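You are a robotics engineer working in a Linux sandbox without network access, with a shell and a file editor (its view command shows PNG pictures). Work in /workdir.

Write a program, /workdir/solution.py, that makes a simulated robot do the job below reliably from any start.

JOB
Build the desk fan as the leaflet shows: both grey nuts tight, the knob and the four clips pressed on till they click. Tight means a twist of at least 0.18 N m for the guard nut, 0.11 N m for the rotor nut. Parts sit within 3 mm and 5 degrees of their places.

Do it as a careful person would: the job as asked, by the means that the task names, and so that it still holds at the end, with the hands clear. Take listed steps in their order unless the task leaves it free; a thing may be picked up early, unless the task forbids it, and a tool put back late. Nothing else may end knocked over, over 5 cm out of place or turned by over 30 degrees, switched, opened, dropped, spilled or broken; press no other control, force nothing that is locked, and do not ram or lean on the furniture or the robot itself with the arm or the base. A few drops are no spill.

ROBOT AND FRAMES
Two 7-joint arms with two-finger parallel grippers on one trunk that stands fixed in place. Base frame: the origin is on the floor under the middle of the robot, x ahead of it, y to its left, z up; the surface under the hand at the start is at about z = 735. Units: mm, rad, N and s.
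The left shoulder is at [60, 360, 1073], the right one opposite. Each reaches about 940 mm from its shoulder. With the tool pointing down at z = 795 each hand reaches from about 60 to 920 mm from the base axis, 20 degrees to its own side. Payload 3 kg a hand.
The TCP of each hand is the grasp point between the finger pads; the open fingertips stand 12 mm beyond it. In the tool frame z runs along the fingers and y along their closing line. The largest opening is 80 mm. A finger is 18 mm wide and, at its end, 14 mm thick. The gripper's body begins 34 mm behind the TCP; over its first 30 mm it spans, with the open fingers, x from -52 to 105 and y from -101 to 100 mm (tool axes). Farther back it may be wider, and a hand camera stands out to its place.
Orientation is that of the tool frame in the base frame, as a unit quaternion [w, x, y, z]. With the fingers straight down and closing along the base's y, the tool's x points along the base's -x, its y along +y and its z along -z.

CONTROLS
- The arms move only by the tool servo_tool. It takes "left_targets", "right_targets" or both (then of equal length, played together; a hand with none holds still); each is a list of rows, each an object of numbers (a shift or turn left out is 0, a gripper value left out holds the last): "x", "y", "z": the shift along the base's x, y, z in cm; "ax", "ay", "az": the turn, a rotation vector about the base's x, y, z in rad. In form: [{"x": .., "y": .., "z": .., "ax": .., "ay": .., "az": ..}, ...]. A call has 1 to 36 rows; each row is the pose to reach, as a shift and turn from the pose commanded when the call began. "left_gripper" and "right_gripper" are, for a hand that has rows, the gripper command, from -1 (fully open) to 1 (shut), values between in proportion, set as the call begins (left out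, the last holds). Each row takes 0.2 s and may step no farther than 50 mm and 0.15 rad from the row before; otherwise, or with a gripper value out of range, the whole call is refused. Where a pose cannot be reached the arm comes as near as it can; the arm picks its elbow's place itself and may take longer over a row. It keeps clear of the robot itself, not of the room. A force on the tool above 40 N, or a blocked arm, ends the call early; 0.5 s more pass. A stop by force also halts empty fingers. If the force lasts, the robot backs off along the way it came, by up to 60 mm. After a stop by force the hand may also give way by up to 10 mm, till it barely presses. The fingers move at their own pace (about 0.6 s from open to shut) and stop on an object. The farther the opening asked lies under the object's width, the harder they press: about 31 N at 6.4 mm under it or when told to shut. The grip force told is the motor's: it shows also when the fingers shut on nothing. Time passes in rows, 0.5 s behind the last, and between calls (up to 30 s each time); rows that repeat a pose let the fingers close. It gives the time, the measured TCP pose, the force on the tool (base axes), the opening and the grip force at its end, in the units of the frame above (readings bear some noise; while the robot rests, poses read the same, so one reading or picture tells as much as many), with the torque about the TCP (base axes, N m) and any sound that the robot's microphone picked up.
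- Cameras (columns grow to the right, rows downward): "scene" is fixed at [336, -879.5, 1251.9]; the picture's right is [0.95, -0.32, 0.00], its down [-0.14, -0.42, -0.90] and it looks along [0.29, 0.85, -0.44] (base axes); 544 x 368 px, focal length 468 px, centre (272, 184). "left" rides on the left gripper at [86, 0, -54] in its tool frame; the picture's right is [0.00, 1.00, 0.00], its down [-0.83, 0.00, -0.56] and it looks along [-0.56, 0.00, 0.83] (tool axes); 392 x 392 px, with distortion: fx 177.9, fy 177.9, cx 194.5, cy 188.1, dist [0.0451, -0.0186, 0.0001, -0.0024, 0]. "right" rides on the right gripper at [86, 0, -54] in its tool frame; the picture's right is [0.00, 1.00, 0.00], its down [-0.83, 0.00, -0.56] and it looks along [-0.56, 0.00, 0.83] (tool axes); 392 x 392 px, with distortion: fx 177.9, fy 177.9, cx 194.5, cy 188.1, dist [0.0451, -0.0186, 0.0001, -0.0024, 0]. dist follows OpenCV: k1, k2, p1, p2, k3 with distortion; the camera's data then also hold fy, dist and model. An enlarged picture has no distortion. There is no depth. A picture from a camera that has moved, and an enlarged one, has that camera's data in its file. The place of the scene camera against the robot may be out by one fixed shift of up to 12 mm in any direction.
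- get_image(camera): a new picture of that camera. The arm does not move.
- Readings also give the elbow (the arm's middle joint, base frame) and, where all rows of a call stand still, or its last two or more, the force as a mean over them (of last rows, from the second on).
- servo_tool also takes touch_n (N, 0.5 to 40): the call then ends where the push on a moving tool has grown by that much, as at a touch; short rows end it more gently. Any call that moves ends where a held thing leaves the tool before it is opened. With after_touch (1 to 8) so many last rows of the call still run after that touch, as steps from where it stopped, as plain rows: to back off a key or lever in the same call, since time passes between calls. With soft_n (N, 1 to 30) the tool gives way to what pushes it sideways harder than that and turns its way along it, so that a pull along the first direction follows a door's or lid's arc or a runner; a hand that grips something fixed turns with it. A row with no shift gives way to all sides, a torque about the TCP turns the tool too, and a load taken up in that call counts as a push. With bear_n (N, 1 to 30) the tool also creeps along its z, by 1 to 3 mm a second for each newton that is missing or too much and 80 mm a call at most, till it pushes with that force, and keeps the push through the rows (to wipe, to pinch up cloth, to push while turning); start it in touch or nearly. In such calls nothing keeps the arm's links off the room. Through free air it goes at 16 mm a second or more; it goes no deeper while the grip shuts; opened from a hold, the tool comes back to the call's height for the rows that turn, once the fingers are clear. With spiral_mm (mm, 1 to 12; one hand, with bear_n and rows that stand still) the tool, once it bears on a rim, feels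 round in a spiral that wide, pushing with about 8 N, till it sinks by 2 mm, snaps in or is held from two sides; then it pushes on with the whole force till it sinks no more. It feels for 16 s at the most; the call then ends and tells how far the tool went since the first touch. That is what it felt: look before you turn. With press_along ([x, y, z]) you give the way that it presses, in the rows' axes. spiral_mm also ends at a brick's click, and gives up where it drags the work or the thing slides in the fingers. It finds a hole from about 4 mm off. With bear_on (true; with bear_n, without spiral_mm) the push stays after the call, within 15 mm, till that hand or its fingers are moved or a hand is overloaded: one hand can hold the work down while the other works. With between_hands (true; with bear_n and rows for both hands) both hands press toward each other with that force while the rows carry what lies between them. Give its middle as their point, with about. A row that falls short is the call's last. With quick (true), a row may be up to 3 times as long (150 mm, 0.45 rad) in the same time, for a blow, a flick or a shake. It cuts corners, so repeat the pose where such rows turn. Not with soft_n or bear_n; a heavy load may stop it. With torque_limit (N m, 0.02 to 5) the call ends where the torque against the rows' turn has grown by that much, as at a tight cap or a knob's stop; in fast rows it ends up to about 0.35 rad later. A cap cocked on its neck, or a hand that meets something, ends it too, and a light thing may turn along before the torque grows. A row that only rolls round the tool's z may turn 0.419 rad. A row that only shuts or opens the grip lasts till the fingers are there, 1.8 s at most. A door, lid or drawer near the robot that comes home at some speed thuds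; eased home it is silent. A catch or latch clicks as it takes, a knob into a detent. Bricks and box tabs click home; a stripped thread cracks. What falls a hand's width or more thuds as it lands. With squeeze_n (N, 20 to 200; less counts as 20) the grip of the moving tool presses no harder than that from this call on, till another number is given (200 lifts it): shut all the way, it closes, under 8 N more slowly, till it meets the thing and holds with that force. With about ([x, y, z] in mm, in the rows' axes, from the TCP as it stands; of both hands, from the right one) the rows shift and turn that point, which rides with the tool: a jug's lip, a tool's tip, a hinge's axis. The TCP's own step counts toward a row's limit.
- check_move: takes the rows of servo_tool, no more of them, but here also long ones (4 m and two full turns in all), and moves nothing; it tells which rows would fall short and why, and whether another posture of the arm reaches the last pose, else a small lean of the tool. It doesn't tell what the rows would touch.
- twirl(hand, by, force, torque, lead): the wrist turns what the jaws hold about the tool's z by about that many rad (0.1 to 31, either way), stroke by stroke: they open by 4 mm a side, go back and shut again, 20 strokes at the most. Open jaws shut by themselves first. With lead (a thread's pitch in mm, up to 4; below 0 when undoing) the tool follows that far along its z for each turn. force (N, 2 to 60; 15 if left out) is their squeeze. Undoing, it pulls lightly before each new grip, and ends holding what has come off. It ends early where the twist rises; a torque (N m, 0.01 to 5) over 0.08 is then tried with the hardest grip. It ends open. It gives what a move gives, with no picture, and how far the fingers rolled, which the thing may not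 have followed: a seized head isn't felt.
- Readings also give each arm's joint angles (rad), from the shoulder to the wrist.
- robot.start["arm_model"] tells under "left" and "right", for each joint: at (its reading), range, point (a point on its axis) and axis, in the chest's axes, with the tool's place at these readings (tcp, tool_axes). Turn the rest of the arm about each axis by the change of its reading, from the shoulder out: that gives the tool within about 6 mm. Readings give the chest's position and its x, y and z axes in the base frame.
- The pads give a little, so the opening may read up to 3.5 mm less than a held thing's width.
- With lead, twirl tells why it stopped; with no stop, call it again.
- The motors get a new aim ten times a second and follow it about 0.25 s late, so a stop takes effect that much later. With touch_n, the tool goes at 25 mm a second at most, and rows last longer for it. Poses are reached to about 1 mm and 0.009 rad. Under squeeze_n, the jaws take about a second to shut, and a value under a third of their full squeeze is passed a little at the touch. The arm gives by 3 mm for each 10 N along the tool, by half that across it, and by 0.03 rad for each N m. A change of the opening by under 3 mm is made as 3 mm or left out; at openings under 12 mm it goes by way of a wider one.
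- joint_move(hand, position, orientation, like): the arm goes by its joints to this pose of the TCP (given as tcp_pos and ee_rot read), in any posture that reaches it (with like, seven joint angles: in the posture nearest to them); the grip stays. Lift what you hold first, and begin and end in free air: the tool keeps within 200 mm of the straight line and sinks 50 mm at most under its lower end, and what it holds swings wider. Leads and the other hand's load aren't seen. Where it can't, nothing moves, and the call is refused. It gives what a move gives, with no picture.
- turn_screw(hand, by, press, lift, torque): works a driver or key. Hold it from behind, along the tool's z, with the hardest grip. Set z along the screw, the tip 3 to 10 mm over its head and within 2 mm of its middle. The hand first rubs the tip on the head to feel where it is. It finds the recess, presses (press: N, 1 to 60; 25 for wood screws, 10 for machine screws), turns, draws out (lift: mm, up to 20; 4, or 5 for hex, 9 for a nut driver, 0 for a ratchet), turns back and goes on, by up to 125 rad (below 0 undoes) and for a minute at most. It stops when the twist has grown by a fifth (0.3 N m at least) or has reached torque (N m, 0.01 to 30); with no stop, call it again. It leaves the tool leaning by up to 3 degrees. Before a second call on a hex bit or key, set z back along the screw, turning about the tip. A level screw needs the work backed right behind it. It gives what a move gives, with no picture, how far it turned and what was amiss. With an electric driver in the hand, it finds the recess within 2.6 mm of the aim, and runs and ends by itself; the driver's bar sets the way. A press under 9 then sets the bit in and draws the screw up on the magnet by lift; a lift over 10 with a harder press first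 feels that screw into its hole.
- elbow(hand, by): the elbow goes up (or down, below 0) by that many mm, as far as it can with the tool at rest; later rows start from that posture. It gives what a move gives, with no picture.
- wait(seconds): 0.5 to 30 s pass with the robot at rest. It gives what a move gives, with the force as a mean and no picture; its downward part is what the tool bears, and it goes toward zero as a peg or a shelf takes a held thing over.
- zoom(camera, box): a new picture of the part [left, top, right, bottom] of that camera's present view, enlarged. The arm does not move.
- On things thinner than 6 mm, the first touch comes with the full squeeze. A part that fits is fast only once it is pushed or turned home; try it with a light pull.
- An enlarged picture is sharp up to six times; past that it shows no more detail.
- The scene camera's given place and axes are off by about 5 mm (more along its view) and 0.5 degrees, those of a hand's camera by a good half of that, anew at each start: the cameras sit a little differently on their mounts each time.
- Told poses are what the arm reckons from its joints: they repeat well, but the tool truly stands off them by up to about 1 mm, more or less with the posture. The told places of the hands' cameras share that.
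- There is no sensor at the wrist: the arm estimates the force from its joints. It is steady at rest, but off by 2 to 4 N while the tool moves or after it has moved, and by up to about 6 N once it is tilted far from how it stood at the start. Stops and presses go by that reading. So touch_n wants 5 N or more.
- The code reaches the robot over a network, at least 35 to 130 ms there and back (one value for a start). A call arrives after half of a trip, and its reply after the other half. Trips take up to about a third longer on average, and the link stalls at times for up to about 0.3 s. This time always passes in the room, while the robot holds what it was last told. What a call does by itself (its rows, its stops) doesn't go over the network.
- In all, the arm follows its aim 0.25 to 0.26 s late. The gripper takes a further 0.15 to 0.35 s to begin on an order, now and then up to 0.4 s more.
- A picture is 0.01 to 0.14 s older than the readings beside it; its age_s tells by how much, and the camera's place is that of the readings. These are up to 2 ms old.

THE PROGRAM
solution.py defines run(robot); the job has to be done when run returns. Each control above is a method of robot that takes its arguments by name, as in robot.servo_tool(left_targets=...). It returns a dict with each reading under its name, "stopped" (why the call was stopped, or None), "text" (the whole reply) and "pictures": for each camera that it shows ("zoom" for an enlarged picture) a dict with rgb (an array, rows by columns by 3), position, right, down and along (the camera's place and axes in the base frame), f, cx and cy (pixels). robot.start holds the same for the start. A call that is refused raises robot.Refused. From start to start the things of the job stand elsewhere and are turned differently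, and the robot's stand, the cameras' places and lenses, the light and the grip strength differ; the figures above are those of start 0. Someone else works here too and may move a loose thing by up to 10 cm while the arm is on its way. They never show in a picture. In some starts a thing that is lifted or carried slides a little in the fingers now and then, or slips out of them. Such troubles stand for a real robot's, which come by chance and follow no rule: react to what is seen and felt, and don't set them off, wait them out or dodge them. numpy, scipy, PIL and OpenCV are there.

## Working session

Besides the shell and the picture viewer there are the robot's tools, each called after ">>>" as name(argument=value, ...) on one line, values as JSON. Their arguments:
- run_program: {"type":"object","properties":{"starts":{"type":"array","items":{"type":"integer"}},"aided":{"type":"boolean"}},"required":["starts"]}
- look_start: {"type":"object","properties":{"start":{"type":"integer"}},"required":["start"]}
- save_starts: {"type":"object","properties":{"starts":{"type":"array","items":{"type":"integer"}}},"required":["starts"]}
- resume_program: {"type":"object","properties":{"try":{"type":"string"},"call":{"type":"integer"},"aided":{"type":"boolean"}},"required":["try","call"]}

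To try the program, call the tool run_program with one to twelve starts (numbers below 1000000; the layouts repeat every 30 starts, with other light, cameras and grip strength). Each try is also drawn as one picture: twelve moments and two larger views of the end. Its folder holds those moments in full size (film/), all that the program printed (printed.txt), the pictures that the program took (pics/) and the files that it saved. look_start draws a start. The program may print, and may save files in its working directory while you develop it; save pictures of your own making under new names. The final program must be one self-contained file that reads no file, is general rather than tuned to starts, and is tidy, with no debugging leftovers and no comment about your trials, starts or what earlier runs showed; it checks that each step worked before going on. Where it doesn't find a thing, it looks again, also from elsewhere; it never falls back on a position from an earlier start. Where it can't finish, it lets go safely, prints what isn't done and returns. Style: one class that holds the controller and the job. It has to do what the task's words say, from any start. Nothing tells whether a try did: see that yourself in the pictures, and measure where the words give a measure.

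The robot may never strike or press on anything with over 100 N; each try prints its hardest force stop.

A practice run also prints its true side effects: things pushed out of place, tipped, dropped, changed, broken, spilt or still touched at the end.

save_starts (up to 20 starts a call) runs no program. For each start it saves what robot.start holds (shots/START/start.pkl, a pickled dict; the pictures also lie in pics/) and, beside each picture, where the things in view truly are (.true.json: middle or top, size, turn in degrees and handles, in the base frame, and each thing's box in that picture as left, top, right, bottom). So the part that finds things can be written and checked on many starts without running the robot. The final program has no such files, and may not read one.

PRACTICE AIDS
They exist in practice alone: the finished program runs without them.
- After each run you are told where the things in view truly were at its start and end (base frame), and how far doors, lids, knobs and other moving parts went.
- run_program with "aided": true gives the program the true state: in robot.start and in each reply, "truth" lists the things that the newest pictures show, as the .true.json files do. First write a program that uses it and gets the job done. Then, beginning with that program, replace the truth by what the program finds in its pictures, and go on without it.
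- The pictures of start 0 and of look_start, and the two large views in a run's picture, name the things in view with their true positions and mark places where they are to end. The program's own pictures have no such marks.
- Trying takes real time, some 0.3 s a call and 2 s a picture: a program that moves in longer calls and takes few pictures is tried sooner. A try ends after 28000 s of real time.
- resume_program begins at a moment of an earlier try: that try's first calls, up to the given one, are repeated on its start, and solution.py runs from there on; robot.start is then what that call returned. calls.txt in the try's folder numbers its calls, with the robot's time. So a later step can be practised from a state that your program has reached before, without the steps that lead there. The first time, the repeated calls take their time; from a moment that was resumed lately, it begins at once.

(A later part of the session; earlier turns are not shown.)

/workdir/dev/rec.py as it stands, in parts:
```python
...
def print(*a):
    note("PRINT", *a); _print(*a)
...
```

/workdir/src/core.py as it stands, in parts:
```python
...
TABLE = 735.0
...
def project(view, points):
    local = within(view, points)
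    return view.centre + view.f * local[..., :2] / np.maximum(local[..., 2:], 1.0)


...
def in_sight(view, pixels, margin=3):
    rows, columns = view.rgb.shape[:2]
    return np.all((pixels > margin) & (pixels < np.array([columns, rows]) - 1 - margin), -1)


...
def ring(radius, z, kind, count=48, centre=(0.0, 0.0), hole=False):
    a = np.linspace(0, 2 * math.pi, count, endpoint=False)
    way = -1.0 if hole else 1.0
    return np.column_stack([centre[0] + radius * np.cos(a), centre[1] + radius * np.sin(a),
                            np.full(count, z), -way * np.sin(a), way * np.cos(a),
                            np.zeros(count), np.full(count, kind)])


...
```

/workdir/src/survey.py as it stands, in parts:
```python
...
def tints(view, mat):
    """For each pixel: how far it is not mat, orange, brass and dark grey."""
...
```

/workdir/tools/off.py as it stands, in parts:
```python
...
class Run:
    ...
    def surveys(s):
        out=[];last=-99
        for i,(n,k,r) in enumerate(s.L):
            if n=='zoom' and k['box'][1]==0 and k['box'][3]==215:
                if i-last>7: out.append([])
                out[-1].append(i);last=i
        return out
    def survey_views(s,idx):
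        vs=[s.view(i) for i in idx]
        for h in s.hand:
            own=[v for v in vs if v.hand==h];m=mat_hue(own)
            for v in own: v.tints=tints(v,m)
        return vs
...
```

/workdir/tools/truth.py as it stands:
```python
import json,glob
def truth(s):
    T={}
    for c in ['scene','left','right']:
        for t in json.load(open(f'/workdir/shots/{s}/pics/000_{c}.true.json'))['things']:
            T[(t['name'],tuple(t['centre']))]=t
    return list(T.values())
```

```bash
cd /workdir && sed -n 1,380p src/job.py
```

```text
TIGHT = {"guard nut": 0.18, "rotor nut": 0.11}
THREAD_PITCH = 1.25
TRUNK = np.array([0.0, 0.0, 2000.0, 150.0])
WORK_SPOT = np.array([420.0, 0.0])
SURVEYS = ([(400, 200), (580, 200), (760, 200)], [(360, 60), (520, 330), (660, 40), (780, 330)])
SEEK = [(0, 0), (1, 0), (-1, 0), (0, 1), (0, -1), (2, 0), (-2, 0), (1, 1), (-1, -1), (1, -1), (-1, 1), (3, 0), (-3, 0)]
TRIES = 8


class Trouble(Exception):
    """A step went wrong, and may be tried again."""


class FanBuilder:
    def __init__(self, robot):
        self.robot = robot
        self.now = dict(robot.start)
        self.snaps = 0
        self.hands = [self.new_hand("left", 1), self.new_hand("right", -1)]
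        self.stand = None
        self.loose, self.fitted, self.impostors = [], [], []
        self.mat = np.ones(CELLS.shape[:2], bool)
        self.edge = np.full(CELLS.shape[1], 1100.0)
        self.setbacks = 0
        self.random = np.random.default_rng(0)

    def new_hand(self, name, side):
        hand = SimpleNamespace(name=name, side=side, lens=self.robot.start["pictures"][name], holds=None, parked=True,
                               mount=pose(MOUNT_AT, MOUNT_AXES), shoulder=np.array([60.0, side * 360.0, 1073.0]))
        hand.told_mount = within(self.tool(hand), hand.lens["position"])
        return hand

    # Readings and motion

    def call(self, control, **arguments):
        try:
            reply = getattr(self.robot, control)(**arguments)
        except self.robot.Refused as refusal:
            raise Trouble(f"{control} was refused: {refusal}") from refusal
        self.now.update(reply)
        self.snaps += "heard: " in reply["text"] and "snap" in reply["text"]
        return reply

    def reading(self, hand, name):
        return np.array(self.now[f"{hand.name}_{name}"], float)

    def tool(self, hand):
        axes = Rotation.from_quat(np.roll(self.reading(hand, "ee_rot"), -1)).as_matrix()
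        return pose(self.reading(hand, "tcp_pos"), axes)

    def here(self, hand):
        return stance_of(hand, self.tool(hand), self.reading(hand, "joint angles")[6])

    def servo(self, hand, steps, opening=None, **options):
        """Play steps (shift, turn) from where the hand is.  Tells whether a touch ended them."""
        rows = [dict(zip(("x", "y", "z", "ax", "ay", "az"), map(float, (*shift / 10, *twist)))) for shift, twist in steps]
        options[f"{hand.name}_targets"] = rows
        if opening is not None:
            options[f"{hand.name}_gripper"] = float(np.clip(1 - opening / 40, -1, 1))
        reply = self.call("servo_tool", **options)
        stop = reply["stopped"] or ""
        if "left the tool" in stop:
            name, hand.holds = hand.holds.name if hand.holds else "part", None
            raise Trouble(f"the {name} slipped out of the fingers")
        if "out of reach" in reply["text"] or stop and "as much as was asked" not in stop:
            raise Trouble(stop or "a pose was out of reach")
        return bool(stop)

    def move(self, hand, *goals, pace=40.0, rest=1, **options):
        """Take a hand through these stances in straight lines.  Tells whether a touch stopped it."""
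        stances = route(self.here(hand), goals, pace)
        stances += stances[-1:] * rest
        while stances:
            start, yaw = self.tool(hand), self.here(hand)[5]
            count = 1 + len(list(itertools.takewhile(lambda stance: abs(stance[5] - yaw) < 2.8, stances[1:36])))
            tools, stances = [stance_pose(stance) for stance in stances[:count]], stances[count:]
            if self.servo(hand, [(tool.at - start.at, turn_of(tool.axes @ start.axes.T)) for tool in tools], **options):
                return True
        return False

    def stay(self, hand, rows, **options):
        self.servo(hand, [(np.zeros(3), np.zeros(3))] * rows, **options)

    def lift(self, hand, by, **options):
        self.move(hand, raised(self.here(hand), by), **options)

    def roll(self, hand, by, wait=0, sink=0.0, pace=0.4, **options):
        """Turn the upright hand about its axis, after a wait for the fingers."""
        count = max(1, math.ceil(abs(by) / pace))
        shares = [0.0] * wait + [(k + 1) / count for k in range(count)]
        self.servo(hand, [(-sink * share * UP, by * share * UP) for share in shares], **options)

    # Keeping clear of things

    def fan_discs(self):
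        return [discs_of(thing(name, self.seat(name, peg))) for name, peg in self.fitted]

    def gaps(self, hand, stances, opening, ignore=None):
        """For each stance: how clear the fingers, the rest of the arm and what it holds are."""
        things = [item for item in [self.stand, *self.loose] if item and item is not ignore]
        discs = np.vstack([TRUNK, *map(discs_of, things), *self.fan_discs()])
        wrists = arm_state(hand, stances)[0]
        arm = wrists[:, None] + np.array([0.0, 0.15, 0.3])[:, None] * (hand.shoulder - wrists)[:, None]
        arm = np.concatenate([arm, np.full((*arm.shape[:2], 1), 65.0)], -1)
        fingers = least_gap(carried(stances, finger_balls(opening)), discs, self.edge)
        body = np.minimum(least_gap(carried(stances, HAND_BALLS), discs, self.edge), least_gap(arm, discs[1:], self.edge) if things else 99)
        if not hand.holds:
            return fingers, body, np.full(len(stances), np.inf)
        bulk = np.array(BULK[hand.holds.name], float)
        bottoms = np.column_stack([place(hand.holds, bulk[:, :3] * [1, 1, 0]), bulk[:, 3]])
        return fingers, body, least_gap(carried(stances, bottoms), discs, self.edge, flat=True)

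    def costs(self, hand, stances, opening, ignore=None):
        """How awkward each stance is; infinite where the hand can't stand."""
        stances = np.array(stances)
        wrists, roll = arm_state(hand, stances)
        stretch = np.linalg.norm(wrists - hand.shoulder, axis=1)
        fingers, body, _ = self.gaps(hand, stances, opening, ignore)
        cost = (0.4 * np.maximum(0, 9 - fingers) ** 2 + 0.12 * np.maximum(0, 24 - body) ** 2
                + 0.15 * np.maximum(0, stretch - 630) + 2 * np.maximum(0, np.abs(roll) - 1) ** 2
                + 40 * np.linalg.norm(stances[:, 3:5], axis=1) + 0.05 * np.maximum(0, -hand.side * stances[:, 1]))
        possible = (stretch < LONGEST_STRETCH) & (np.abs(roll) < LAST_JOINT_SWING) & (fingers > 0) & (body > 2)
        return np.where(possible, cost + 4 * self.setbacks * self.random.random(len(cost)), np.inf)

    def travel(self, hand, goal, opening=None, rest=1):
        """Go to a stance by the lowest way that is clear, with the other hand out of the way."""
        for other in self.hands:
            if other is not hand and not other.parked:
                self.park(other)
        hand.parked = False
        start, width = self.here(hand), max(opening or 0, float(self.reading(hand, "width")))
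        for floor in np.arange(min(start[2], goal[2]), TABLE + 340, 15):
            first, last = raised(start, max(0, floor - start[2])), raised(goal, max(0, floor - goal[2]))
            if np.min(self.gaps(hand, np.array([first, *route(first, [last], 15)]), width)) > 14:
                break
        self.move(hand, first, last, goal, opening=opening, rest=rest)

    def park(self, hand):
        for other in self.hands:
            other.parked = True
        self.travel(hand, upright([420, hand.side * 430, TABLE + 305], 0.0), rest=0)
        hand.parked = True

    def first_possible(self, hand, stances, opening):
        possible = np.flatnonzero(np.isfinite(self.costs(hand, stances, opening)))
        if not len(possible):
            raise Trouble("no room for the hand")
        return stances[possible[0]]

    # Pictures

    def zoom(self, hand, box):
        picture = self.call("zoom", camera=hand.name, box=[round(float(v), 1) for v in box])["pictures"]["zoom"]
        told = np.array([picture["right"], picture["down"], picture["along"]], float).T
        axes = Rotation.from_matrix(told @ MOUNT_AXES.T).as_matrix()
        tool = pose(np.array(picture["position"]) - axes @ hand.told_mount, axes)
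        view = make_view(picture, chain(tool, hand.mount))
        view.tool = tool
        return view

    def pixel(self, hand, point):
        """Where a point shows in the hand's whole picture, and the pixels to a millimetre there."""
        lens, local = hand.lens, within(chain(self.tool(hand), hand.mount), point)
        depth = max(local[2], 1.0)
        flat = local[:2] / depth
        spread = min(flat @ flat, 2.5)
        bend = 1 + spread * (lens["dist"][0] + spread * lens["dist"][1])
        return np.array([lens["cx"], lens["cy"]]) + lens["f"] * flat * bend, lens["f"] * math.sqrt(1 + spread) / depth

    def look(self, hand, point, radius):
        """An enlarged view of the ball of this radius round a point."""
        size = hand.lens["rgb"].shape[0]
        pixel, scale = self.pixel(hand, point)
        half = np.clip(radius * scale, 16, size / 2 - 1)
        pixel = np.clip(pixel, half, size - half)
        return self.zoom(hand, [*(pixel - half), *(pixel + half)])

    def look_at(self, hand, name, frame):
        """Views of those marks of a thing that the camera can see."""
        marks = [(place(frame, point), radius) for point, radius in sights_of(name)]
        size = hand.lens["rgb"].shape[0]
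        seen = [mark for mark in marks[1:] if np.all(np.abs(self.pixel(hand, mark[0])[0] / size - [0.5, 0.4]) < [0.5, 0.4])]
        return [self.look(hand, point, radius) for point, radius in marks[:1] + seen]

    def finger_views(self, hand, opening):
        self.stay(hand, 5, opening=opening)
        width, views = float(self.reading(hand, "width")), []
        for side in (1, -1):
            view = self.look(hand, place(self.tool(hand), [2, side * (width / 2 + 7), -1]), 22)
            view.at, view.axes, view.edge = MOUNT_AT, MOUNT_AXES, finger_edge(side, width)
            views.append(view)
        return views

    def calibrate(self, hand):
        """Find how the hand's camera sits on its mount, from where it sees the fingers."""
        views = self.finger_views(hand, 40) + self.finger_views(hand, 80)
        shifts = lattice((8, 8, 14), 1.0) @ MOUNT_AXES.T
        guess = search_pose(views[2:], lambda view, _: view.edge[:56:2], pose([0, 0, 0]), shifts, 0.8)
        seen = fit_pose(views, lambda view, _: view.edge, guess, [3, 3, 3, .004, .004, .004], (1.5, 1, .7, .5, .5))
        hand.mount = chain(inverse(seen), pose(MOUNT_AT, MOUNT_AXES))
        return seen.support > 0.8

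    # Finding things

    def survey_views(self, stations):
        views = []
        for hand in self.hands:
            own = []
            for x, y in stations:
                self.travel(hand, upright([x, hand.side * y, TABLE + 325], 0.0), opening=80)
                own += [self.zoom(hand, [left, 0, left + 215, 215]) for left in (0, 177)]
            mat = mat_hue(own)
            for view in own:
                view.tints = tints(view, mat)
            views += own
        return views

    def missing(self, name):
        fitted = sum(1 for done, _ in self.fitted if done == name)
        return (4 if name == "clip" else 1) - fitted

    def survey(self):
        """Map the table: the fan, the loose parts, the free mat and the leaflet."""
        views = []
        for stations in SURVEYS:
            views += self.survey_views(stations)
            levels = functools.lru_cache(None)(functools.partial(overhead, views))
            self.mat, self.edge = mat_cells(levels(6)), far_edge(views)
            self.spot_stand(levels)
            if self.spot_parts(levels) and self.stand:
                return

    def spot_stand(self, levels):
        name = "stand" if self.missing("bowl") else "fan"
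        scores, yaws = match(levels, name)
        cell = best_cell(scores)
        if scores[cell] < 0.4:
            return
        at, yaw = np.array([*CELLS[cell], TABLE]), yaws[cell]
        if self.stand:
            change = wrapped((yaw - yaw_of(self.stand)) * 2 * math.pi / SYMMETRY[name]) * SYMMETRY[name] / (2 * math.pi)
            if np.linalg.norm(at - self.stand.at) < 6 and abs(change) < 0.1:
                return
            yaw = yaw_of(self.stand) + change
        self.stand = thing("stand", pose(at, spin(yaw)))

    def spot_parts(self, levels):
        """Find the parts that are still to be fitted, the large ones first.  Tells whether all were found."""
        self.loose, complete = [], True
        taken = np.zeros(CELLS.shape[:2], bool)
        for name in ("bowl", "dome", "rotor", "guard nut", "knob", "spacer", "rotor nut", "clip"):
            if not self.missing(name):
                continue
            scores, yaws = match(levels, name)
            for impostor in self.impostors:
                scores[cell_distances(impostor.at) < 10] *= 0.5 if impostor.name == name else 1.0
            for _ in range(self.missing(name)):
                cell = best_cell(np.where(taken, 0, scores))
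                complete &= scores[cell] > (0.25 if radius_of(name) > 50 else 0.65)
                if scores[cell] > (0.15 if radius_of(name) > 50 else 0.3):
                    self.loose.append(thing(name, pose([*CELLS[cell], TABLE], spin(yaws[cell]))))
                    for x, y, _, radius in discs_of(self.loose[-1]):
                        taken |= cell_distances(np.array([x, y])) < radius + 5
        return complete

    def free_spot(self, name, near, own=None):
        """A free place on the mat near a point, with room to work between it and the fan or the parts."""
        mat = self.mat | (cell_distances(place(own, [25, 0, 0])) < 100 if own else False)
        room = CELL * cv2.distanceTransform(mat.astype(np.uint8), cv2.DIST_L2, 5)
        cost = cell_distances(near) + 20 * np.maximum(0, radius_of(name) + (8 if own else 30) - room)
        for item in self.loose + ([] if own else [self.stand]):
            apart = radius_of(name) + radius_of(item.name)
            distances = cell_distances(item.at)
            cost += 20 * np.maximum(0, apart + 10 - distances) + 3 * np.maximum(0, apart + 60 - distances) * (apart < 150)
        return np.array([*CELLS[best_cell(-cost)], TABLE])

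    def seat(self, name, peg=0):
        """The pose of a part when it is fitted."""
        offset = {"knob": PIN * [1, 1, 0], "clip": PEGS[peg]}.get(name, np.zeros(3))
        return chain(self.stand, pose(offset + PARTS[name].seat * UP))

    def measure(self, views, name, guess, search=9.0):
        """The pose of a thing that stands on the mat about where guessed."""
        outline = outline_of(name, on_mat=True)
        turns = name in SYMMETRY
        if search:
            yaws = np.linspace(-.12, .12, 7) if turns else (0.0,)
            guess = search_pose(views, outline, guess, lattice((search, search, 0), 1.0), 1.0, yaws)
        reaches = (3, 2, 1.2, .8, .6) if name in GUARDS else (2, 1.2, .8, .5, .5)
        seen = fit_pose(views, outline, guess, [3, 3, 0.7 if turns else 1.5, 0, 0, .05 * turns], reaches)
        seen.at[2] = TABLE
        return seen

    def measure_fan(self, hand, yaw):
        """Take the stand's place anew, from straight above its shaft."""
        self.travel(hand, overlooking(self.stand.at, yaw, 300), rest=2)
        if self.missing("bowl") and not hand.holds:
            seen = self.measure(self.look_at(hand, "stand", self.stand), "stand", self.stand)
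        else:
            outline, top = (head_outline if self.missing("bowl") else shaft_outline), self.stand
            if not self.missing("rotor nut"):
                outline, top = outline_of("rotor nut"), self.seat("rotor nut")
            views = [self.look(hand, self.stand.at + 180 * UP, 20)]
            if self.missing("bowl"):
                views.append(self.look(hand, self.stand.at + 135 * UP, 42))
            seen = search_pose(views, outline, top, lattice((10, 10, 0), 0.7), 0.6)
            seen = fit_pose(views, outline, seen, [2, 2, .7, 0, 0, .02 * self.missing("bowl")], (1.5, 1, .7, .5, .5))
        if seen.support < 0.55:
            raise Trouble("the stand isn't where it was")
        self.stand = thing("stand", pose([*seen.at[:2], TABLE], seen.axes))

    def measure_pegs(self, hand):
        """Take the stand's yaw anew, from the tabs of the bowl on it."""
        self.measure_fan(hand, 0.0)
        self.travel(hand, overlooking(self.stand.at, 0.0, 385, short=45), rest=2)
        bowl = self.seat("bowl")
        wide = self.look(hand, bowl.at + 34 * UP, 125)
        bowl = search_pose([wide], tab_outline, bowl, lattice((1, 1, 0), 1.0), 1.5, np.arange(-1.2, .37, .02))
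        views = [wide] + [self.look(hand, place(bowl, peg + 36 * UP), 24) for peg in PEGS]
        seen = fit_pose(views, rim_outline, bowl, [1, 1, 1, 0, 0, .05], (3, 2, 1.2, .8, .6))
        if seen.support < 0.4:
            raise Trouble("the bowl's pegs can't be made out")
        self.stand.axes = seen.axes

    def measure_post(self, hand, name, peg, yaw):
        """The seat of the held part, from a fresh look at the post that it goes on."""
        seat = self.seat(name, peg)
        if name == "clip":
            self.travel(hand, overlooking(seat.at, yaw, 140), rest=2)
            views = [self.look(hand, seat.at, 18)]
            seen = search_pose(views, peg_in_eyelet_outline, seat, lattice((8, 8, 0), 0.5), 0.5)
            seen = fit_pose(views, peg_in_eyelet_outline, seen, [2, 2, 0, 0, 0, 0], (1, .7, .5))
            if seen.support < 0.5:
                raise Trouble("the peg isn't where it was")
            return fit_pose(views, peg_outline, seen, [.5, .5, 0, 0, 0, 0], (.6, .4, .4))
        if name == "knob":
            self.travel(hand, self.carrying(hand, pose(seat.at + 38 * UP, spin(yaw) @ self.held_axes(hand))), rest=2)
            views = [self.look(hand, place(self.stand, PIN), 16)]
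            seen = search_pose(views, pin_outline, self.stand, lattice((3, 3, 0), 0.5), 0.6)
            seen = fit_pose(views, pin_outline, seen, [2, 2, 0, 0, 0, 0], (1.2, .8, .5, .5))
            if seen.support < 0.45:
                raise Trouble("the pin isn't where it was")
            return pose(seat.at + seen.at - self.stand.at, seat.axes)
        if name != "dome":
            self.measure_fan(hand, yaw)
        return self.seat(name, peg)

    # Taking, carrying and putting down

    def held_axes(self, hand):
        """The axes of the held part when it is upright and the tool has no yaw."""
        return spin(-stance_of(hand, inverse(hand.holds))[5])

    def carrying(self, hand, frame):
        """The stance that puts the held part at this pose."""
        return stance_of(hand, chain(frame, inverse(hand.holds)))

    def viewpoints(self, item, stance):
        """Stances from which to measure a thing before it is gripped, the best first."""
        yaw = stance[5]
        if item.name not in ROUND or item.name == "dome":
            return [overlooking(item.at, yaw, height) for height in ((300,) if item.name == "stand" else (250, 330))]
        return [overlooking(item.at, yaw, height, 25) for height in (130, 190)] + [raised(stance, by) for by in (100, 60)]

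    def plan_grip(self, item, leans):
        """The cost, hand and grip that suit a thing best."""
        grips, opening, plans = grips_of(item.name, leans), opening_for(item.name), []
        for hand in self.hands:
            stances = [stance_of(hand, chain(item, grip)) for grip in grips]
            views = self.costs(hand, [self.viewpoints(item, stance)[0] for stance in stances], opening)
            costs = self.costs(hand, stances, opening, item) + np.minimum(0.3 * views, 15) + 3 * hand.parked
            plans.append((costs.min(), hand, grips[np.argmin(costs)]))
        return min(plans, key=lambda plan: plan[0])

    def find(self, hand, item, grip):
        """Measure a loose thing from above and from close by, and end over it."""
        name, opening = item.name, opening_for(item.name)
        stance = stance_of(hand, chain(item, grip))
        self.travel(hand, self.first_possible(hand, self.viewpoints(item, stance), opening), opening, rest=2)
        views = self.look_at(hand, name, item)
```

```bash
cd /workdir && sed -n 380,730p src/job.py
```

```text
        views = self.look_at(hand, name, item)
        seen = self.measure(views, name, item)
        if seen.support > 0.5:
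            item.at, item.axes = seen.at, seen.axes
            over = 40 if name in ("stand", "bowl") else top_of(name) + 38 - grip.at[2]
            self.travel(hand, raised(stance_of(hand, chain(item, grip)), over), rest=2)
            close = self.look_at(hand, name, item)
            seen = self.measure(close, name, item, search=0)
        if seen.support <= 0.5:
            self.impostors.append(item)
            raise Trouble(f"the {name} isn't where it was")
        seen = self.measure(views + close, name, item, search=0)
        item.at, item.axes = seen.at, seen.axes

    def grip(self, hand, item, grip):
        """Pick a thing up."""
        name = item.name
        self.find(hand, item, grip)
        stance = stance_of(hand, chain(item, grip))
        self.move(hand, raised(stance, 22), rest=0)
        if self.move(hand, stance, pace=5, rest=2, touch_n=12):
            raise Trouble(f"the fingers met something beside the {name}")
        held = chain(inverse(self.tool(hand)), item)
        self.stay(hand, 6, opening=0)
        if not -3 < self.reading(hand, "width") - PARTS[name].width < 3 or self.reading(hand, "width") < 1:
            raise Trouble(f"the fingers didn't close on the {name}")
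        if name != "bowl":
            held.at[1] = 0.0
        hand.holds, hand.first_sight = thing(name, held), None
        if name == "stand":
            self.stand = None
        else:
            self.loose = [other for other in self.loose if other is not item]
        if name in ROUND and name != "dome":
            hand.first_sight = self.see_held(hand)
        self.lift(hand, 25, pace=15)
        self.check_hold(hand)

    def see_held(self, hand):
        """Where the hand's camera sees the held part, in the tool's frame."""
        name = hand.holds.name
        views = self.look_at(hand, name, chain(self.tool(hand), hand.holds))
        guess = chain(views[0].tool, hand.holds)
        if name in GUARDS:
            seen = fit_pose(views, outline_of(name), guess, [2, 2, 2, .03, .03, .05], (3, 2, 1.2, .8, .6))
        else:
            seen = fit_pose(views, outline_of(name), guess, [1.5, 1.5, .05, .05, .05, 0], (2, 1.2, .8, .5, .5))
        if seen.support < 0.45:
            raise Trouble(f"the {name} sits badly in the fingers")
        return chain(inverse(views[0].tool), seen)

    def check_hold(self, hand):
        """Make sure that the held part is still where it is thought to be."""
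        name = hand.holds.name
        if name in GUARDS:
            hand.holds = thing(name, self.see_held(hand))
        elif name != "stand":
            change = chain(inverse(hand.first_sight), self.see_held(hand))
            if np.linalg.norm(change.at) > 1.5 or tilt_of(change) > 0.08:
                raise Trouble(f"the {name} has slid in the fingers")

    def plan_release(self, hand, at, yaws):
        """Of these yaws for the held part at a place: the pose that the hand can best give it."""
        frames = [pose(at, spin(yaw)) for yaw in yaws]
        stances = np.array([self.carrying(hand, frame) for frame in frames])
        costs = self.costs(hand, stances, opening_for(hand.holds.name)) + np.abs(stances[:, 5] - self.here(hand)[5])
        if not np.isfinite(costs.min()):
            raise Trouble(f"no room to put the {hand.holds.name} in its place")
        return frames[np.argmin(costs)]

    def release(self, hand):
        name, hand.holds = hand.holds.name, None
        self.stay(hand, 4, opening=opening_for(name))
        self.lift(hand, 50)

    def set_down(self, hand, at, yaws=YAWS):
        """Put the held thing on the mat."""
        name = hand.holds.name
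        frame = self.plan_release(hand, at, yaws)
        stance = self.carrying(hand, frame)
        self.travel(hand, raised(stance, 18))
        self.move(hand, raised(stance, -2), pace=3, touch_n=7)
        if name == "stand":
            self.stand = thing(name, frame)
        else:
            self.loose.append(thing(name, frame))
        self.release(hand)

    def handy_spot(self, hand, name):
        return self.free_spot(name, np.array([600.0, hand.side * 170.0]))

    def drag_rotor(self, item):
        """Draw the rotor toward the robot, with the fingertips on its hub."""
        plans = []
        for hand, way in itertools.product(self.hands, np.linspace(-1.2, 1.2, 13)):
            out = math.atan2(*(item.at - hand.shoulder)[1::-1])
            axes = spin(out + math.pi) @ turn([0, 0.8, 0]) @ DOWN
            start = stance_of(hand, pose(item.at + 37 * UP - 15 * heading(out), axes))
            pull = -min(130.0, np.linalg.norm((item.at - hand.shoulder)[:2]) - 690) * heading(out + way)
            path = item.at + np.linspace(0, 1, 8)[:, None] * pull
            room = min(np.linalg.norm(path - other.at, axis=1).min() - radius_of(other.name)
                       for other in [self.stand, *self.loose] if other is not item) - radius_of("rotor")
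            stances = [start, start + [*pull, 0, 0, 0]]
            plans.append((self.costs(hand, stances, 0, item).max() + 20 * abs(way) + 3 * max(0, 15 - room), hand, stances, pull))
        cost, hand, (start, end), pull = min(plans, key=lambda plan: plan[0])
        if not np.isfinite(cost):
            raise Trouble("the rotor is out of reach")
        self.travel(hand, raised(start, 45), opening=0, rest=3)
        seen = self.measure(self.look_at(hand, "rotor", item), "rotor", item)
        shift = np.array([*(seen.at - item.at), 0, 0, 0])
        if seen.support < 0.45 or not self.move(hand, raised(start + shift, -5), pace=4, touch_n=6):
            raise Trouble("the rotor isn't where it was")
        self.move(hand, self.here(hand) + end - start, pace=6, bear_n=6, press_along=[0, 0, -1])
        self.lift(hand, 40)
        self.survey()

    def take(self, name):
        """Pick up a part so that it can go on the fan; fetch it nearer first if it lies badly for that."""
        for _ in range(3):
            items = [item for item in self.loose if item.name == name]
            if not items:
                raise Trouble(f"the {name} isn't to be seen")
            plans = [(*self.plan_grip(item, PARTS[name].leans), item) for item in items]
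            cost, hand, grip, item = min(plans, key=lambda plan: plan[0])
            if np.isfinite(cost):
                self.grip(hand, item, grip)
                return hand
            if name == "rotor":
                self.drag_rotor(item)
                continue
            cost, hand, grip = self.plan_grip(item, ANY_LEAN)
            if not np.isfinite(cost):
                break
            self.grip(hand, item, grip)
            self.set_down(hand, self.handy_spot(hand, name))
        raise Trouble(f"no way to grip the {name}")

    # The steps of the leaflet

    def site_stand(self):
        """Carry the stand to free mat near the robot, where both hands have room round it."""
        if not self.stand:
            raise Trouble("the stand isn't to be seen")
        stand = self.stand
        spot = self.free_spot("stand", WORK_SPOT, stand)
        cost, hand, grip = self.plan_grip(stand, (0,))
        if np.linalg.norm(spot - stand.at) > 30 and np.isfinite(cost):
            yaws = self.roomy_yaws(spot)
            self.grip(hand, stand, grip)
            self.set_down(hand, spot, yaws)
        self.measure_fan(hand, self.here(hand)[5] if abs(self.here(hand)[5]) < 1.6 else 0.0)

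    def roomy_yaws(self, spot):
        """The yaws of the stand at a spot that leave either hand the most room to fit the knob."""
        grip, costs = grip_pose("knob", math.pi, PARTS["knob"].leans[0]), 0
        for hand in self.hands:
            stances = [stance_of(hand, chain(pose(spot + spin(yaw) @ (PIN - 10 * UP), spin(yaw)), grip)) for yaw in YAWS]
            costs = costs + np.minimum(self.costs(hand, stances, opening_for("knob"), self.stand), 200)
        return YAWS[costs <= np.sort(costs)[5] + 3]

    def lower_onto(self, hand, frame, part):
        """Lower the held part to its rest; tells whether it went onto its post."""
        def stance(z):
            return self.carrying(hand, pose([*frame.at[:2], TABLE + z], frame.axes))

        name = hand.holds.name
        self.move(hand, stance(part.entry + 3), pace=5, touch_n=8)
        self.move(hand, stance(part.entry + 2.5), pace=5)
        self.move(hand, stance(part.rest - (0.7 if name == "bowl" else 3)), pace=1.5 if part.entry - part.rest < 20 else 2.5,
                  rest=2, touch_n=7)
        held = self.see_held(hand) if name == "bowl" else hand.holds
        return chain(self.tool(hand), held).at[2] < TABLE + part.entry - part.fit

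    def put_on(self, name, peg):
        """Take a part and lower it onto its post, feeling round for it if need be."""
        part = PARTS[name]
        hand = self.take(name)
        at = self.seat(name, peg).at + (part.rest - part.seat) * UP
        frame = self.plan_release(hand, at, yaw_of(self.stand) + (YAWS[::8] if name in GUARDS else YAWS))
        stand_yaw, yaw = yaw_of(self.stand), self.carrying(hand, frame)[5]
        seat = self.measure_post(hand, name, peg, yaw)
        axes = spin(yaw_of(self.stand) - stand_yaw) @ frame.axes
        hover = {"knob": 50, "dome": 208}.get(name, 199)
        self.travel(hand, self.carrying(hand, pose([*seat.at[:2], TABLE + hover], axes)), rest=2)
        self.check_hold(hand)
        if name in GUARDS:
            self.move(hand, self.carrying(hand, pose([*seat.at[:2], TABLE + part.entry + 14], axes)), pace=5, rest=2, touch_n=8)
            self.check_hold(hand)
        for offset in SEEK:
            if self.lower_onto(hand, pose(seat.at + spin(yaw) @ [*offset, 0] * (0.8 if name == "bowl" else 1), axes), part):
                self.release(hand)
                return hand, seat
            self.lift(hand, 6, pace=4)
        raise Trouble(f"the {name} doesn't go on")

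    def height_on_fan(self, hand, name, seat):
        """How far over its seat the hand's camera sees a part, or None if it isn't there."""
        part, outline = PARTS[name], outline_of(name)
        views = self.look_at(hand, name, pose(seat.at + (part.rest - part.seat) * UP, seat.axes))
        seen = search_pose(views, outline, pose(seat.at + 4 * UP, seat.axes), lattice((0, 0, 8), 0.5), 0.8)
        tilt = .02 * (name in GUARDS)
        seen = fit_pose(views, outline, seen, [.5, .5, 3, tilt, tilt, tilt], (2, 1.2, .8, .5))
        return seen.at[2] - seat.at[2] if seen.support > 0.5 else None

    def hand_at(self, name, frame, leans):
        """The hand and stance that suit best for working on a part at this pose."""
        grips, plans = grips_of(name, leans), []
        for hand in self.hands:
            stances = np.array([stance_of(hand, chain(frame, grip)) for grip in grips])
            costs = self.costs(hand, stances, opening_for(name)) + np.abs(stances[:, 5] - self.here(hand)[5]) + 8 * hand.parked
            plans.append((costs.min(), hand, stances[np.argmin(costs)]))
        cost, hand, stance = min(plans, key=lambda plan: plan[0])
        if not np.isfinite(cost):
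            raise Trouble(f"no room to work on the {name}")
        return hand, stance

    def press(self, name, seat):
        """Press a part home with the shut fingertips, till it clicks."""
        lean, top = PARTS[name].leans[0], seat.at + top_of(name) * UP
        hand, stance = self.hand_at(name, seat, (lean,))
        stance[:3] = top + (12 * math.cos(lean) + 7 * math.sin(lean)) * UP + 12 * lean * heading(stance[5])
        self.travel(hand, raised(stance, 24), opening=0, rest=4)
        self.move(hand, raised(stance, -6), pace=3, touch_n=7)
        for force in (20, 26, 30, 30):
            if not self.snaps:
                self.stay(hand, 6, bear_n=force, press_along=[0, 0, -1])
        self.lift(hand, 40)
        if not self.snaps:
            raise Trouble(f"the {name} didn't click")

    def regrip_nut(self, hand, name, axis, room):
        """Open, turn the wrist back to leave this much room for turning, and centre on the nut."""
        stance = upright([*axis[:2], TABLE + (150.3 if name == "guard nut" else 188.5)], self.here(hand)[5])
        roll = hand.side * arm_state(hand, stance[None])[1][0]
        self.roll(hand, max(0.0, room - LAST_JOINT_SWING - roll), wait=3, opening=PARTS[name].width + 15)
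        stance[5] = self.here(hand)[5]
        self.move(hand, stance, pace=8, touch_n=12)

    def tighten(self, hand, name, seat):
        """Run a nut down its thread, and twist it tight while bearing on it."""
        above = upright(seat.at + 70 * UP, self.here(hand)[5])
        self.travel(hand, above, opening=PARTS[name].width + 15)
        for _ in range(7):
            self.regrip_nut(hand, name, seat.at, 4.8)
            self.roll(hand, -4.7, wait=6, sink=0.9, opening=0)
        self.regrip_nut(hand, name, seat.at, 3.0)
        reply = self.call("twirl", hand=hand.name, by=12, force=20, torque=0.08, lead=0.2)
        if "twist" not in (reply["stopped"] or ""):
            raise Trouble(f"the {name} doesn't come to its seat")
        for force in (8, 12, 16) if name == "guard nut" else (3, 6, 9):
            self.regrip_nut(hand, name, seat.at, 2.5)
            self.stay(hand, 5, opening=0)
            twists = []
            for _ in range(5):
                self.roll(hand, -0.12, pace=0.03, bear_n=force)
                twists.append(self.reading(hand, "moment")[2])
            self.stay(hand, 4, opening=PARTS[name].width + 15)
            self.lift(hand, 45 if np.mean(twists[1:]) > TIGHT[name] + 0.07 else 4)
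            if np.mean(twists[1:]) > TIGHT[name] + 0.07:
                return
        raise Trouble(f"the {name} doesn't get tight")

    def fit(self, name, peg=0):
        """Put a part on the fan, unless it is there already, and make it fast."""
        part, height = PARTS[name], None
        if self.setbacks and not any(item.name == name for item in self.loose):
            seat = self.seat(name, peg)
            hand, stance = self.hand_at(name, pose(seat.at + (part.rest - part.seat) * UP, seat.axes), part.leans[:1])
            self.travel(hand, raised(stance, 50), opening_for(name), rest=2)
            height = self.height_on_fan(hand, name, seat)
        if height is None:
            self.snaps = 0
            hand, seat = self.put_on(name, peg)
            height = self.height_on_fan(hand, name, seat)
        if height is None:
            raise Trouble(f"the {name} isn't on the fan")
        if name in ("knob", "clip"):
            self.press(name, seat)
        elif name in TIGHT:
            self.tighten(hand, name, seat)
        if name in (*TIGHT, "knob", "clip"):
            height = self.height_on_fan(hand, name, seat)
        if height is None or height > 2:
            raise Trouble(f"the {name} isn't down on its seat")
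        self.fitted.append((name, peg))

    def prepare(self):
        for hand in self.hands:
            calibrated = self.calibrate(hand)
            self.park(hand)
            if not calibrated:
                self.calibrate(hand)
        self.survey()

    def check_pegs(self):
        self.measure_pegs(min(self.hands, key=lambda hand: hand.parked))

    def let_go(self):
        """Leave both hands empty and clear of everything."""
        for hand in self.hands:
            if hand.parked:
                continue
            try:
                if hand.holds:
                    self.lift(hand, 30, pace=10)
                    self.set_down(hand, self.handy_spot(hand, hand.holds.name))
            except Trouble as trouble:
                print(f"While putting a part down: {trouble}.")
            hand.holds = None
            self.stay(hand, 4, opening=min(80.0, self.reading(hand, "width") + 16))
            self.lift(hand, 40, pace=15)

    def attempt(self, step, *arguments):
        """Do a step; after a setback look at the table anew and try again."""
        for self.setbacks in range(TRIES):
            try:
                if self.setbacks:
                    self.let_go()
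                    self.survey()
                step(*arguments)
                return True
            except Trouble as trouble:
                print(f"Setback at {self.now['t']:.0f} s: {trouble}.")
        return False

    def build(self):
        steps = [("looking round", self.prepare), ("placing the stand", self.site_stand)]
        for name in ("knob", "bowl", "guard nut", "spacer", "rotor", "rotor nut", "dome"):
            steps.append((name, self.fit, name))
            if name in TIGHT:
                steps.append(("finding the pegs", self.check_pegs))
        steps += [(f"clip {peg + 1}", self.fit, "clip", peg) for peg in range(4)]
        while steps and self.attempt(*steps[0][1:]):
            steps.pop(0)
        try:
            self.let_go()
            for hand in self.hands:
                self.park(hand)
        except Trouble as trouble:
            print(f"While clearing the hands: {trouble}.")
        print("Not done: " + ", ".join(step[0] for step in steps) + "." if steps else "The fan is built.")


def run(robot):
    FanBuilder(robot).build()
```

```bash
cd /workdir && cat dev/rec.py tools/off.py dev/sv1.py tools/tr.py; ls runs | tail -5; ls dev tools
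```

```text
# ---------------- development recorder ----------------
import pickle, time, traceback, os, sys
np.set_printoptions(suppress=True, precision=2, linewidth=170)
_T = open("trace.txt", "w")
_FITS = []
def note(*a):
    _T.write(" ".join(map(str, a)) + "\n"); _T.flush()
def _draw(view, items, text):
    im = (255 * (view.rgb / 255.) ** .7).astype(np.uint8).copy()
    for frame, edge, col in items:
        px, n = edge_pixels(view, frame, edge); ok = in_sight(view, px)
        for p in px[ok]:
            cv2.circle(im, tuple(np.round(p * 16).astype(int)), 15, col, -1, cv2.LINE_AA, 4)
    cv2.putText(im, text, (3, 13), 0, .42, (255, 255, 0), 1, cv2.LINE_AA)
    return im
_fit_pose = fit_pose
def fit_pose(views, outline, guess, freedom, *a, **k):
    r = _fit_pose(views, outline, guess, freedom, *a, **k)
    n = len(_FITS); _FITS.append(n)
    who = sys._getframe(1).f_code.co_name + "<" + sys._getframe(2).f_code.co_name + " " + str(sys._getframe(1).f_locals.get("name", ""))
    ims = [_draw(v, [(r, outline(v, r), (255, 0, 0))], f"{n} {who} c{Recorder.n} s={r.support:.2f}") for v in views[:4]]
    h = max(i.shape[0] for i in ims)
    cv2.imwrite(f"fit{n:03d}.jpg", np.hstack([np.pad(i, ((0, h - i.shape[0]), (0, 0), (0, 0))) for i in ims])[..., ::-1], [1, 88])
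    note(f"  fit{n:03d} {who} at", r.at, "moved", r.at - guess.at, "turn(deg)", np.degrees(turn_of(r.axes @ guess.axes.T)), "support %.2f" % r.support)
    return r
def _pack(r):
    r = dict(r); r["pictures"] = {n: {**p, "rgb": cv2.imencode(".png", p["rgb"])[1]} for n, p in r.get("pictures", {}).items()}
    return r
def _unpack(r):
    r = dict(r); r["pictures"] = {n: {**p, "rgb": cv2.imdecode(p["rgb"], 1)} for n, p in r["pictures"].items()}
    return r
class Recorder:
    n = 0
    def __init__(s, robot):
        s._r = robot; s.start = robot.start; s.Refused = robot.Refused; s.pics = []; s.verbose = False; s.old = []
        if globals().get("REPLAY"):
            s.old = [(n, k, _unpack(r)) for n, k, r in pickle.load(open(REPLAY[0] + "/replies.pkl", "rb"))[:REPLAY[1] + 1]]
            s.start = s.old.pop(0)[2]
        s.last = dict(s.start); s.replies = [("start", {}, _pack(s.start))]
    known = {}
    def truths(s, r, h):
        tcp = np.array(s.last[h + "_tcp_pos"]); R = Rotation.from_quat(np.roll(s.last[h + "_ee_rot"], -1)).as_matrix()
        for t in r.get("truth") or []:
            if not any(w in t["name"] for w in ("fan", "guard", "knob", "nut", "spacer")): continue
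            c = np.array(t["centre"]); old = s.known.setdefault(t["name"], [])
            if any(np.abs(c - o[0]).max() < 1.5 and abs(t["tilt"] - o[1]) < 2 and abs(wrapped(math.radians(t["yaw"] - o[2]))) < .06 for o in old[-8:]): continue
            old.append((c, t["tilt"], t["yaw"]))
            if len(old) > (4 if "clip" in t["name"] else 1):
                note("    TRUE", t["name"], c.astype(int), "yaw", int(t["yaw"]), "tilt", t["tilt"], *(("rel", (c - tcp) @ R) if np.linalg.norm(c - tcp) < 95 and s.last[h + "_grasp_force"] > 5 else ()))
    def __getattr__(s, name):
        f = getattr(s._r, name)
        def g(**k):
            if s.old:
                n, _, r = s.old.pop(0)
                assert n == name, f"replay mismatch at call {Recorder.n + 1}: {n} vs {name}"
                if not s.old: note("---- replay ends with the next call ----")
            else:
                try: r = f(**k)
                except s.Refused as e:
                    note("REFUSED", name, str(e)[:300]); raise
            Recorder.n += 1
            s.replies.append((name, k, _pack(r)))
            s.last.update({a: b for a, b in r.items() if a != "pictures"})
            who = []
            fr = sys._getframe(2)
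            while fr is not None and len(who) < 3:
                if fr.f_code.co_name not in ('servo', 'move', 'zoom', 'look', 'look_at', '<listcomp>', 'attempt', 'build', 'run', 'stay'): who.append(fr.f_code.co_name)
                fr = fr.f_back
            h = k.get("hand") or k.get("camera") or ("left" if "left_targets" in k else "right" if "right_targets" in k else s.last.get("_h", "right")); s.last["_h"] = h
            opts = {a: b for a, b in k.items() if not a.endswith("targets") and a not in ("hand", "camera")}
            if name in ("zoom", "get_image"):
                note(f"c{Recorder.n} {name} {h}", "<".join(who)); s.truths(r, h)
            elif name == "check_move":
                note(f"c{Recorder.n} check", h, r["text"][:160].replace("\n", " "))
            else:
                if h not in ("left", "right"): h = "right"
                L = s.last
                extra = [l for l in r["text"].split("\n") if l and not l.startswith(("left_", "right_", "t:", "chest")) and "joints allow" not in l and l != r.get("stopped")]
                note(f"c{Recorder.n} t={L['t']} {name} {h[0]} n={len(k.get(h + '_targets', []))}", opts or "", "<".join(who), "|", L[h + "_tcp_pos"], "F", L[h + "_force"], "M", L[h + "_moment"],
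                     "w", L[h + "_width"], L[h + "_grasp_force"], "| STOP " + str(r["stopped"]).replace("; the commanded pose now lies on the row's line, as far along as the tool got", "").replace("the force on the tool changed by as much as was asked", "touch") if r.get("stopped") else "", "|", " ".join(extra)[:400])
                if s.verbose: note(r["text"], {a: b for a, b in r.items() if a not in ("text", "pictures", "truth") and not a.startswith(("left", "right"))})
            return r
        return g
_print = print
def print(*a):
    note("PRINT", *a); _print(*a)
_attempt = FanBuilder.attempt
def attempt(self, step, *a):
    note("==== STEP", step.__name__, *a, "t", self.now["t"]); return _attempt(self, step, *a)
FanBuilder.attempt = attempt
_survey = FanBuilder.survey
def survey(self):
    _survey(self)
    note("SURVEY", [(i.name, *i.at[:2].astype(int).tolist()) for i in [self.stand, *self.loose] if i])
FanBuilder.survey = survey
_check_hold = FanBuilder.see_held
def see_held(self, hand):
    r = _check_hold(self, hand)
    note("  HELD", hand.holds.name, r.at, "model", hand.holds.at, "tilt %.1f" % math.degrees(tilt_of(chain(inverse(hand.holds), r)))); return r
FanBuilder.see_held = see_held
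_height = FanBuilder.height_on_fan
def height_on_fan(self, hand, name, seat):
    r = _height(self, hand, name, seat); note("  HEIGHT", name, r); return r
FanBuilder.height_on_fan = height_on_fan
_lower = FanBuilder.lower_onto
def lower_onto(self, hand, frame, part):
    name = hand.holds.name; r = _lower(self, hand, frame, part)
    note("  LOWERED", name, r, chain(self.tool(hand), hand.holds).at - [*frame.at[:2], TABLE]); return r
FanBuilder.lower_onto = lower_onto
_run = run
def run(robot):
    rec = Recorder(robot); t0 = time.process_time()
    try:
        _run(rec)
    except Exception:
        note(traceback.format_exc()); print(traceback.format_exc()[-900:])
    note("cpu", round(time.process_time() - t0, 1), "calls", Recorder.n, "t", rec.last["t"])
    pickle.dump(rec.replies, open("replies.pkl", "wb"))
"""offline helpers: rebuild calibrated views from a recorded run"""
import sys,pickle,glob,time
sys.path.insert(0,'/workdir/tools')
exec(''.join(open('/workdir/src/'+f+'.py').read() for f in('core','models','survey','plan','job')))
from truth import truth
np.set_printoptions(precision=2,suppress=True,linewidth=200)
N={'fan stand':'stand','bowl guard':'bowl','domed guard':'dome','fan rotor':'rotor','speed knob':'knob','guard nut':'guard nut','shaft spacer':'spacer','rotor nut':'rotor nut','guard clip':'clip'}
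def unpack(r):
    r=dict(r);r['pictures']={n:{**p,'rgb':cv2.imdecode(p['rgb'],1)} for n,p in r['pictures'].items()};return r
class Run:
    def __init__(s,run):
        s.dir=glob.glob(f'/workdir/runs/{run}*')[0];s.L=pickle.load(open(s.dir+'/replies.pkl','rb'));s.layout=int(s.dir.split('start')[1])%30
        s.start=unpack(s.L[0][2]);s.b=FanBuilder(s);s.hand={h.name:h for h in s.b.hands}
        for h in s.b.hands:
            s.i=next(i for i,(n,k,r) in enumerate(s.L) if n=='zoom' and k['camera']==h.name)-1
            s.b.calibrate(h)
    def _next(s,**k): s.i+=1;return unpack(s.L[s.i-1][2])
    zoom=servo_tool=_next
    Refused=KeyError
    def view(s,i):
        s.i=i;h=s.hand[s.L[i][1]['camera']];v=s.b.zoom(h,[0]*4);v.hand=h.name;return v
    def surveys(s):
        out=[];last=-99
        for i,(n,k,r) in enumerate(s.L):
            if n=='zoom' and k['box'][1]==0 and k['box'][3]==215:
                if i-last>7: out.append([])
                out[-1].append(i);last=i
        return out
    def survey_views(s,idx):
        vs=[s.view(i) for i in idx]
        for h in s.hand:
            own=[v for v in vs if v.hand==h];m=mat_hue(own)
            for v in own: v.tints=tints(v,m)
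        return vs
def picture_of(o): return (255*np.dstack([o[...,BRASS_TINT]+o[...,ORANGE_TINT],.4*mat_cells(o)+o[...,BRASS_TINT]+.3*o[...,ORANGE_TINT],o[...,GREY_TINT]+.3*o[...,SOLID]]).clip(0,1)).astype(np.uint8)[::-1,::-1,::-1]
exec(open('/workdir/tools/off.py').read())
r=Run('031');S=r.surveys();print([len(s) for s in S]);ims=[]
for idx in (S[0],S[4],S[6][:12],S[6]):
    vs=r.survey_views(idx);lv=functools.lru_cache(None)(lambda z:overhead(vs,z));ims.append(picture_of(lv(6)))
    sc,_=match(lv,'clip');o=''
    for k in range(8):
        c=best_cell(sc);o+=' %s %.2f'%(CELLS[c].astype(int),sc[c]);sc[cell_distances(CELLS[c])<30]=0
    print(len(idx),o)
cv2.imwrite('/workdir/v/a.png',cv2.resize(np.vstack([np.hstack(ims[:2]),np.hstack(ims[2:])]),None,fx=1.3,fy=1.3))
import sys,re,glob
t=open(glob.glob(f'/workdir/runs/{sys.argv[1]}*/trace.txt')[0]).read()
i=t.find('replay ends'); t=t[max(i,0):]
pat=sys.argv[2] if len(sys.argv)>2 else '.'
for l in t.split('\n'):
    if ' zoom ' in l or not re.search(pat,l): continue
    l=re.sub(r"servo_tool |turn\(deg\)|<run|<part\d|'|\.0(?=[,\]\)])","",l); l=re.sub(r"(left|right)_gripper","g",l); l=re.sub(r"(\.\d\d)\d+",r"\1",l); l=re.sub(r" +"," ",l)
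    print(l[:int(sys.argv[3]) if len(sys.argv)>3 else 200])
027_start0
028_start0
029_start0
030_start4
031_start12
dev:
base0.py
col.py
e1.py
e2.py
e3.py
finger.pkl
finger0.py
finger1.py
finger2.py
geo0.py
geo1.py
geo2.py
geo3.py
pl0.py
rec.py
sv0.py
sv1.py
x0.py
x1.py
x2.py
x3.py
x4.py
x5.py
x6.py
x7.py

tools:
dv.py
fits.py
lay.py
maps.py
mont.py
off.py
pics.py
showlog.py
tr.py
truth.py
tw.py
```

```bash
cd /workdir && cat tools/truth.py && cat > dev/sv2.py <<'EOF'
exec(open('/workdir/tools/off.py').read())
r=Run('031');S=r.surveys()
T=truth(r.layout)
for t in T: print(t['name'],np.round(t['centre']),np.round(t['size']))
vs=r.survey_views(S[0])
rows=[]
for t in [t for t in T if t['name']=='guard clip'][:3]:
    c=np.array(t['centre'],float);a=[];b=[]
    for v in vs:
        p=project(v,c[None])[0]
        if not in_sight(v,p[None],16)[0]: continue
        M=np.array([[5,0,70-5*p[0]],[0,5,70-5*p[1]]],float)
        im=cv2.warpAffine((255*(v.rgb/255.)**.6).astype(np.uint8),M,(140,140),flags=cv2.INTER_NEAREST)
        ti=cv2.warpAffine((255*v.tints[...,[0,3,3]]).astype(np.uint8),M,(140,140),flags=cv2.INTER_NEAREST)
        for q in project(v,c*[1,1,0]+ring(8,TABLE+6,0,16)[:,:3]):
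            for i in (im,ti): cv2.circle(i,tuple((M@[*q,1]).astype(int)),1,(255,255,0),-1)
        a.append(im);b.append(ti)
    a=(a+[a[0]*0]*10)[:10];b=(b+[b[0]*0]*10)[:10]
    rows+=[np.hstack(a),np.hstack(b)]
cv2.imwrite('/workdir/v/a.png',np.vstack(rows)[...,::-1]);print(vs[0].rgb.shape,vs[0].f)
EOF
python dev/sv2.py
```

```text
import json,glob
def truth(s):
    T={}
    for c in ['scene','left','right']:
        for t in json.load(open(f'/workdir/shots/{s}/pics/000_{c}.true.json'))['things']:
            T[(t['name'],tuple(t['centre']))]=t
    return list(T.values())
fan stand [605. -12. 826.] [120. 160. 182.]
bowl guard [532. 194. 760.] [172. 172.  50.]
shaft spacer [762.  27. 739.] [18. 18.  9.]
fan rotor [816. 290. 746.] [134. 134.  22.]
domed guard [ 517. -232.  758.] [172. 172.  47.]
speed knob [741. 111. 743.] [28. 28. 16.]
guard nut [ 778. -291.  741.] [50. 50. 11.]
rotor nut [806.  60. 743.] [28. 28. 17.]
guard clip [ 690. -144.  744.] [16. 16. 18.]
guard clip [ 650. -191.  744.] [16. 16. 18.]
guard clip [806. 153. 744.] [16. 16. 18.]
guard clip [764. -69. 744.] [16. 16. 18.]
suitcase wheel [ 550. -399.  741.] [52. 52. 12.]
suitcase wheel [ 636. -399.  741.] [52. 52. 12.]
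suitcase wheel [ 550. -485.  741.] [52. 52. 12.]
(392, 392, 3) 327.8
```

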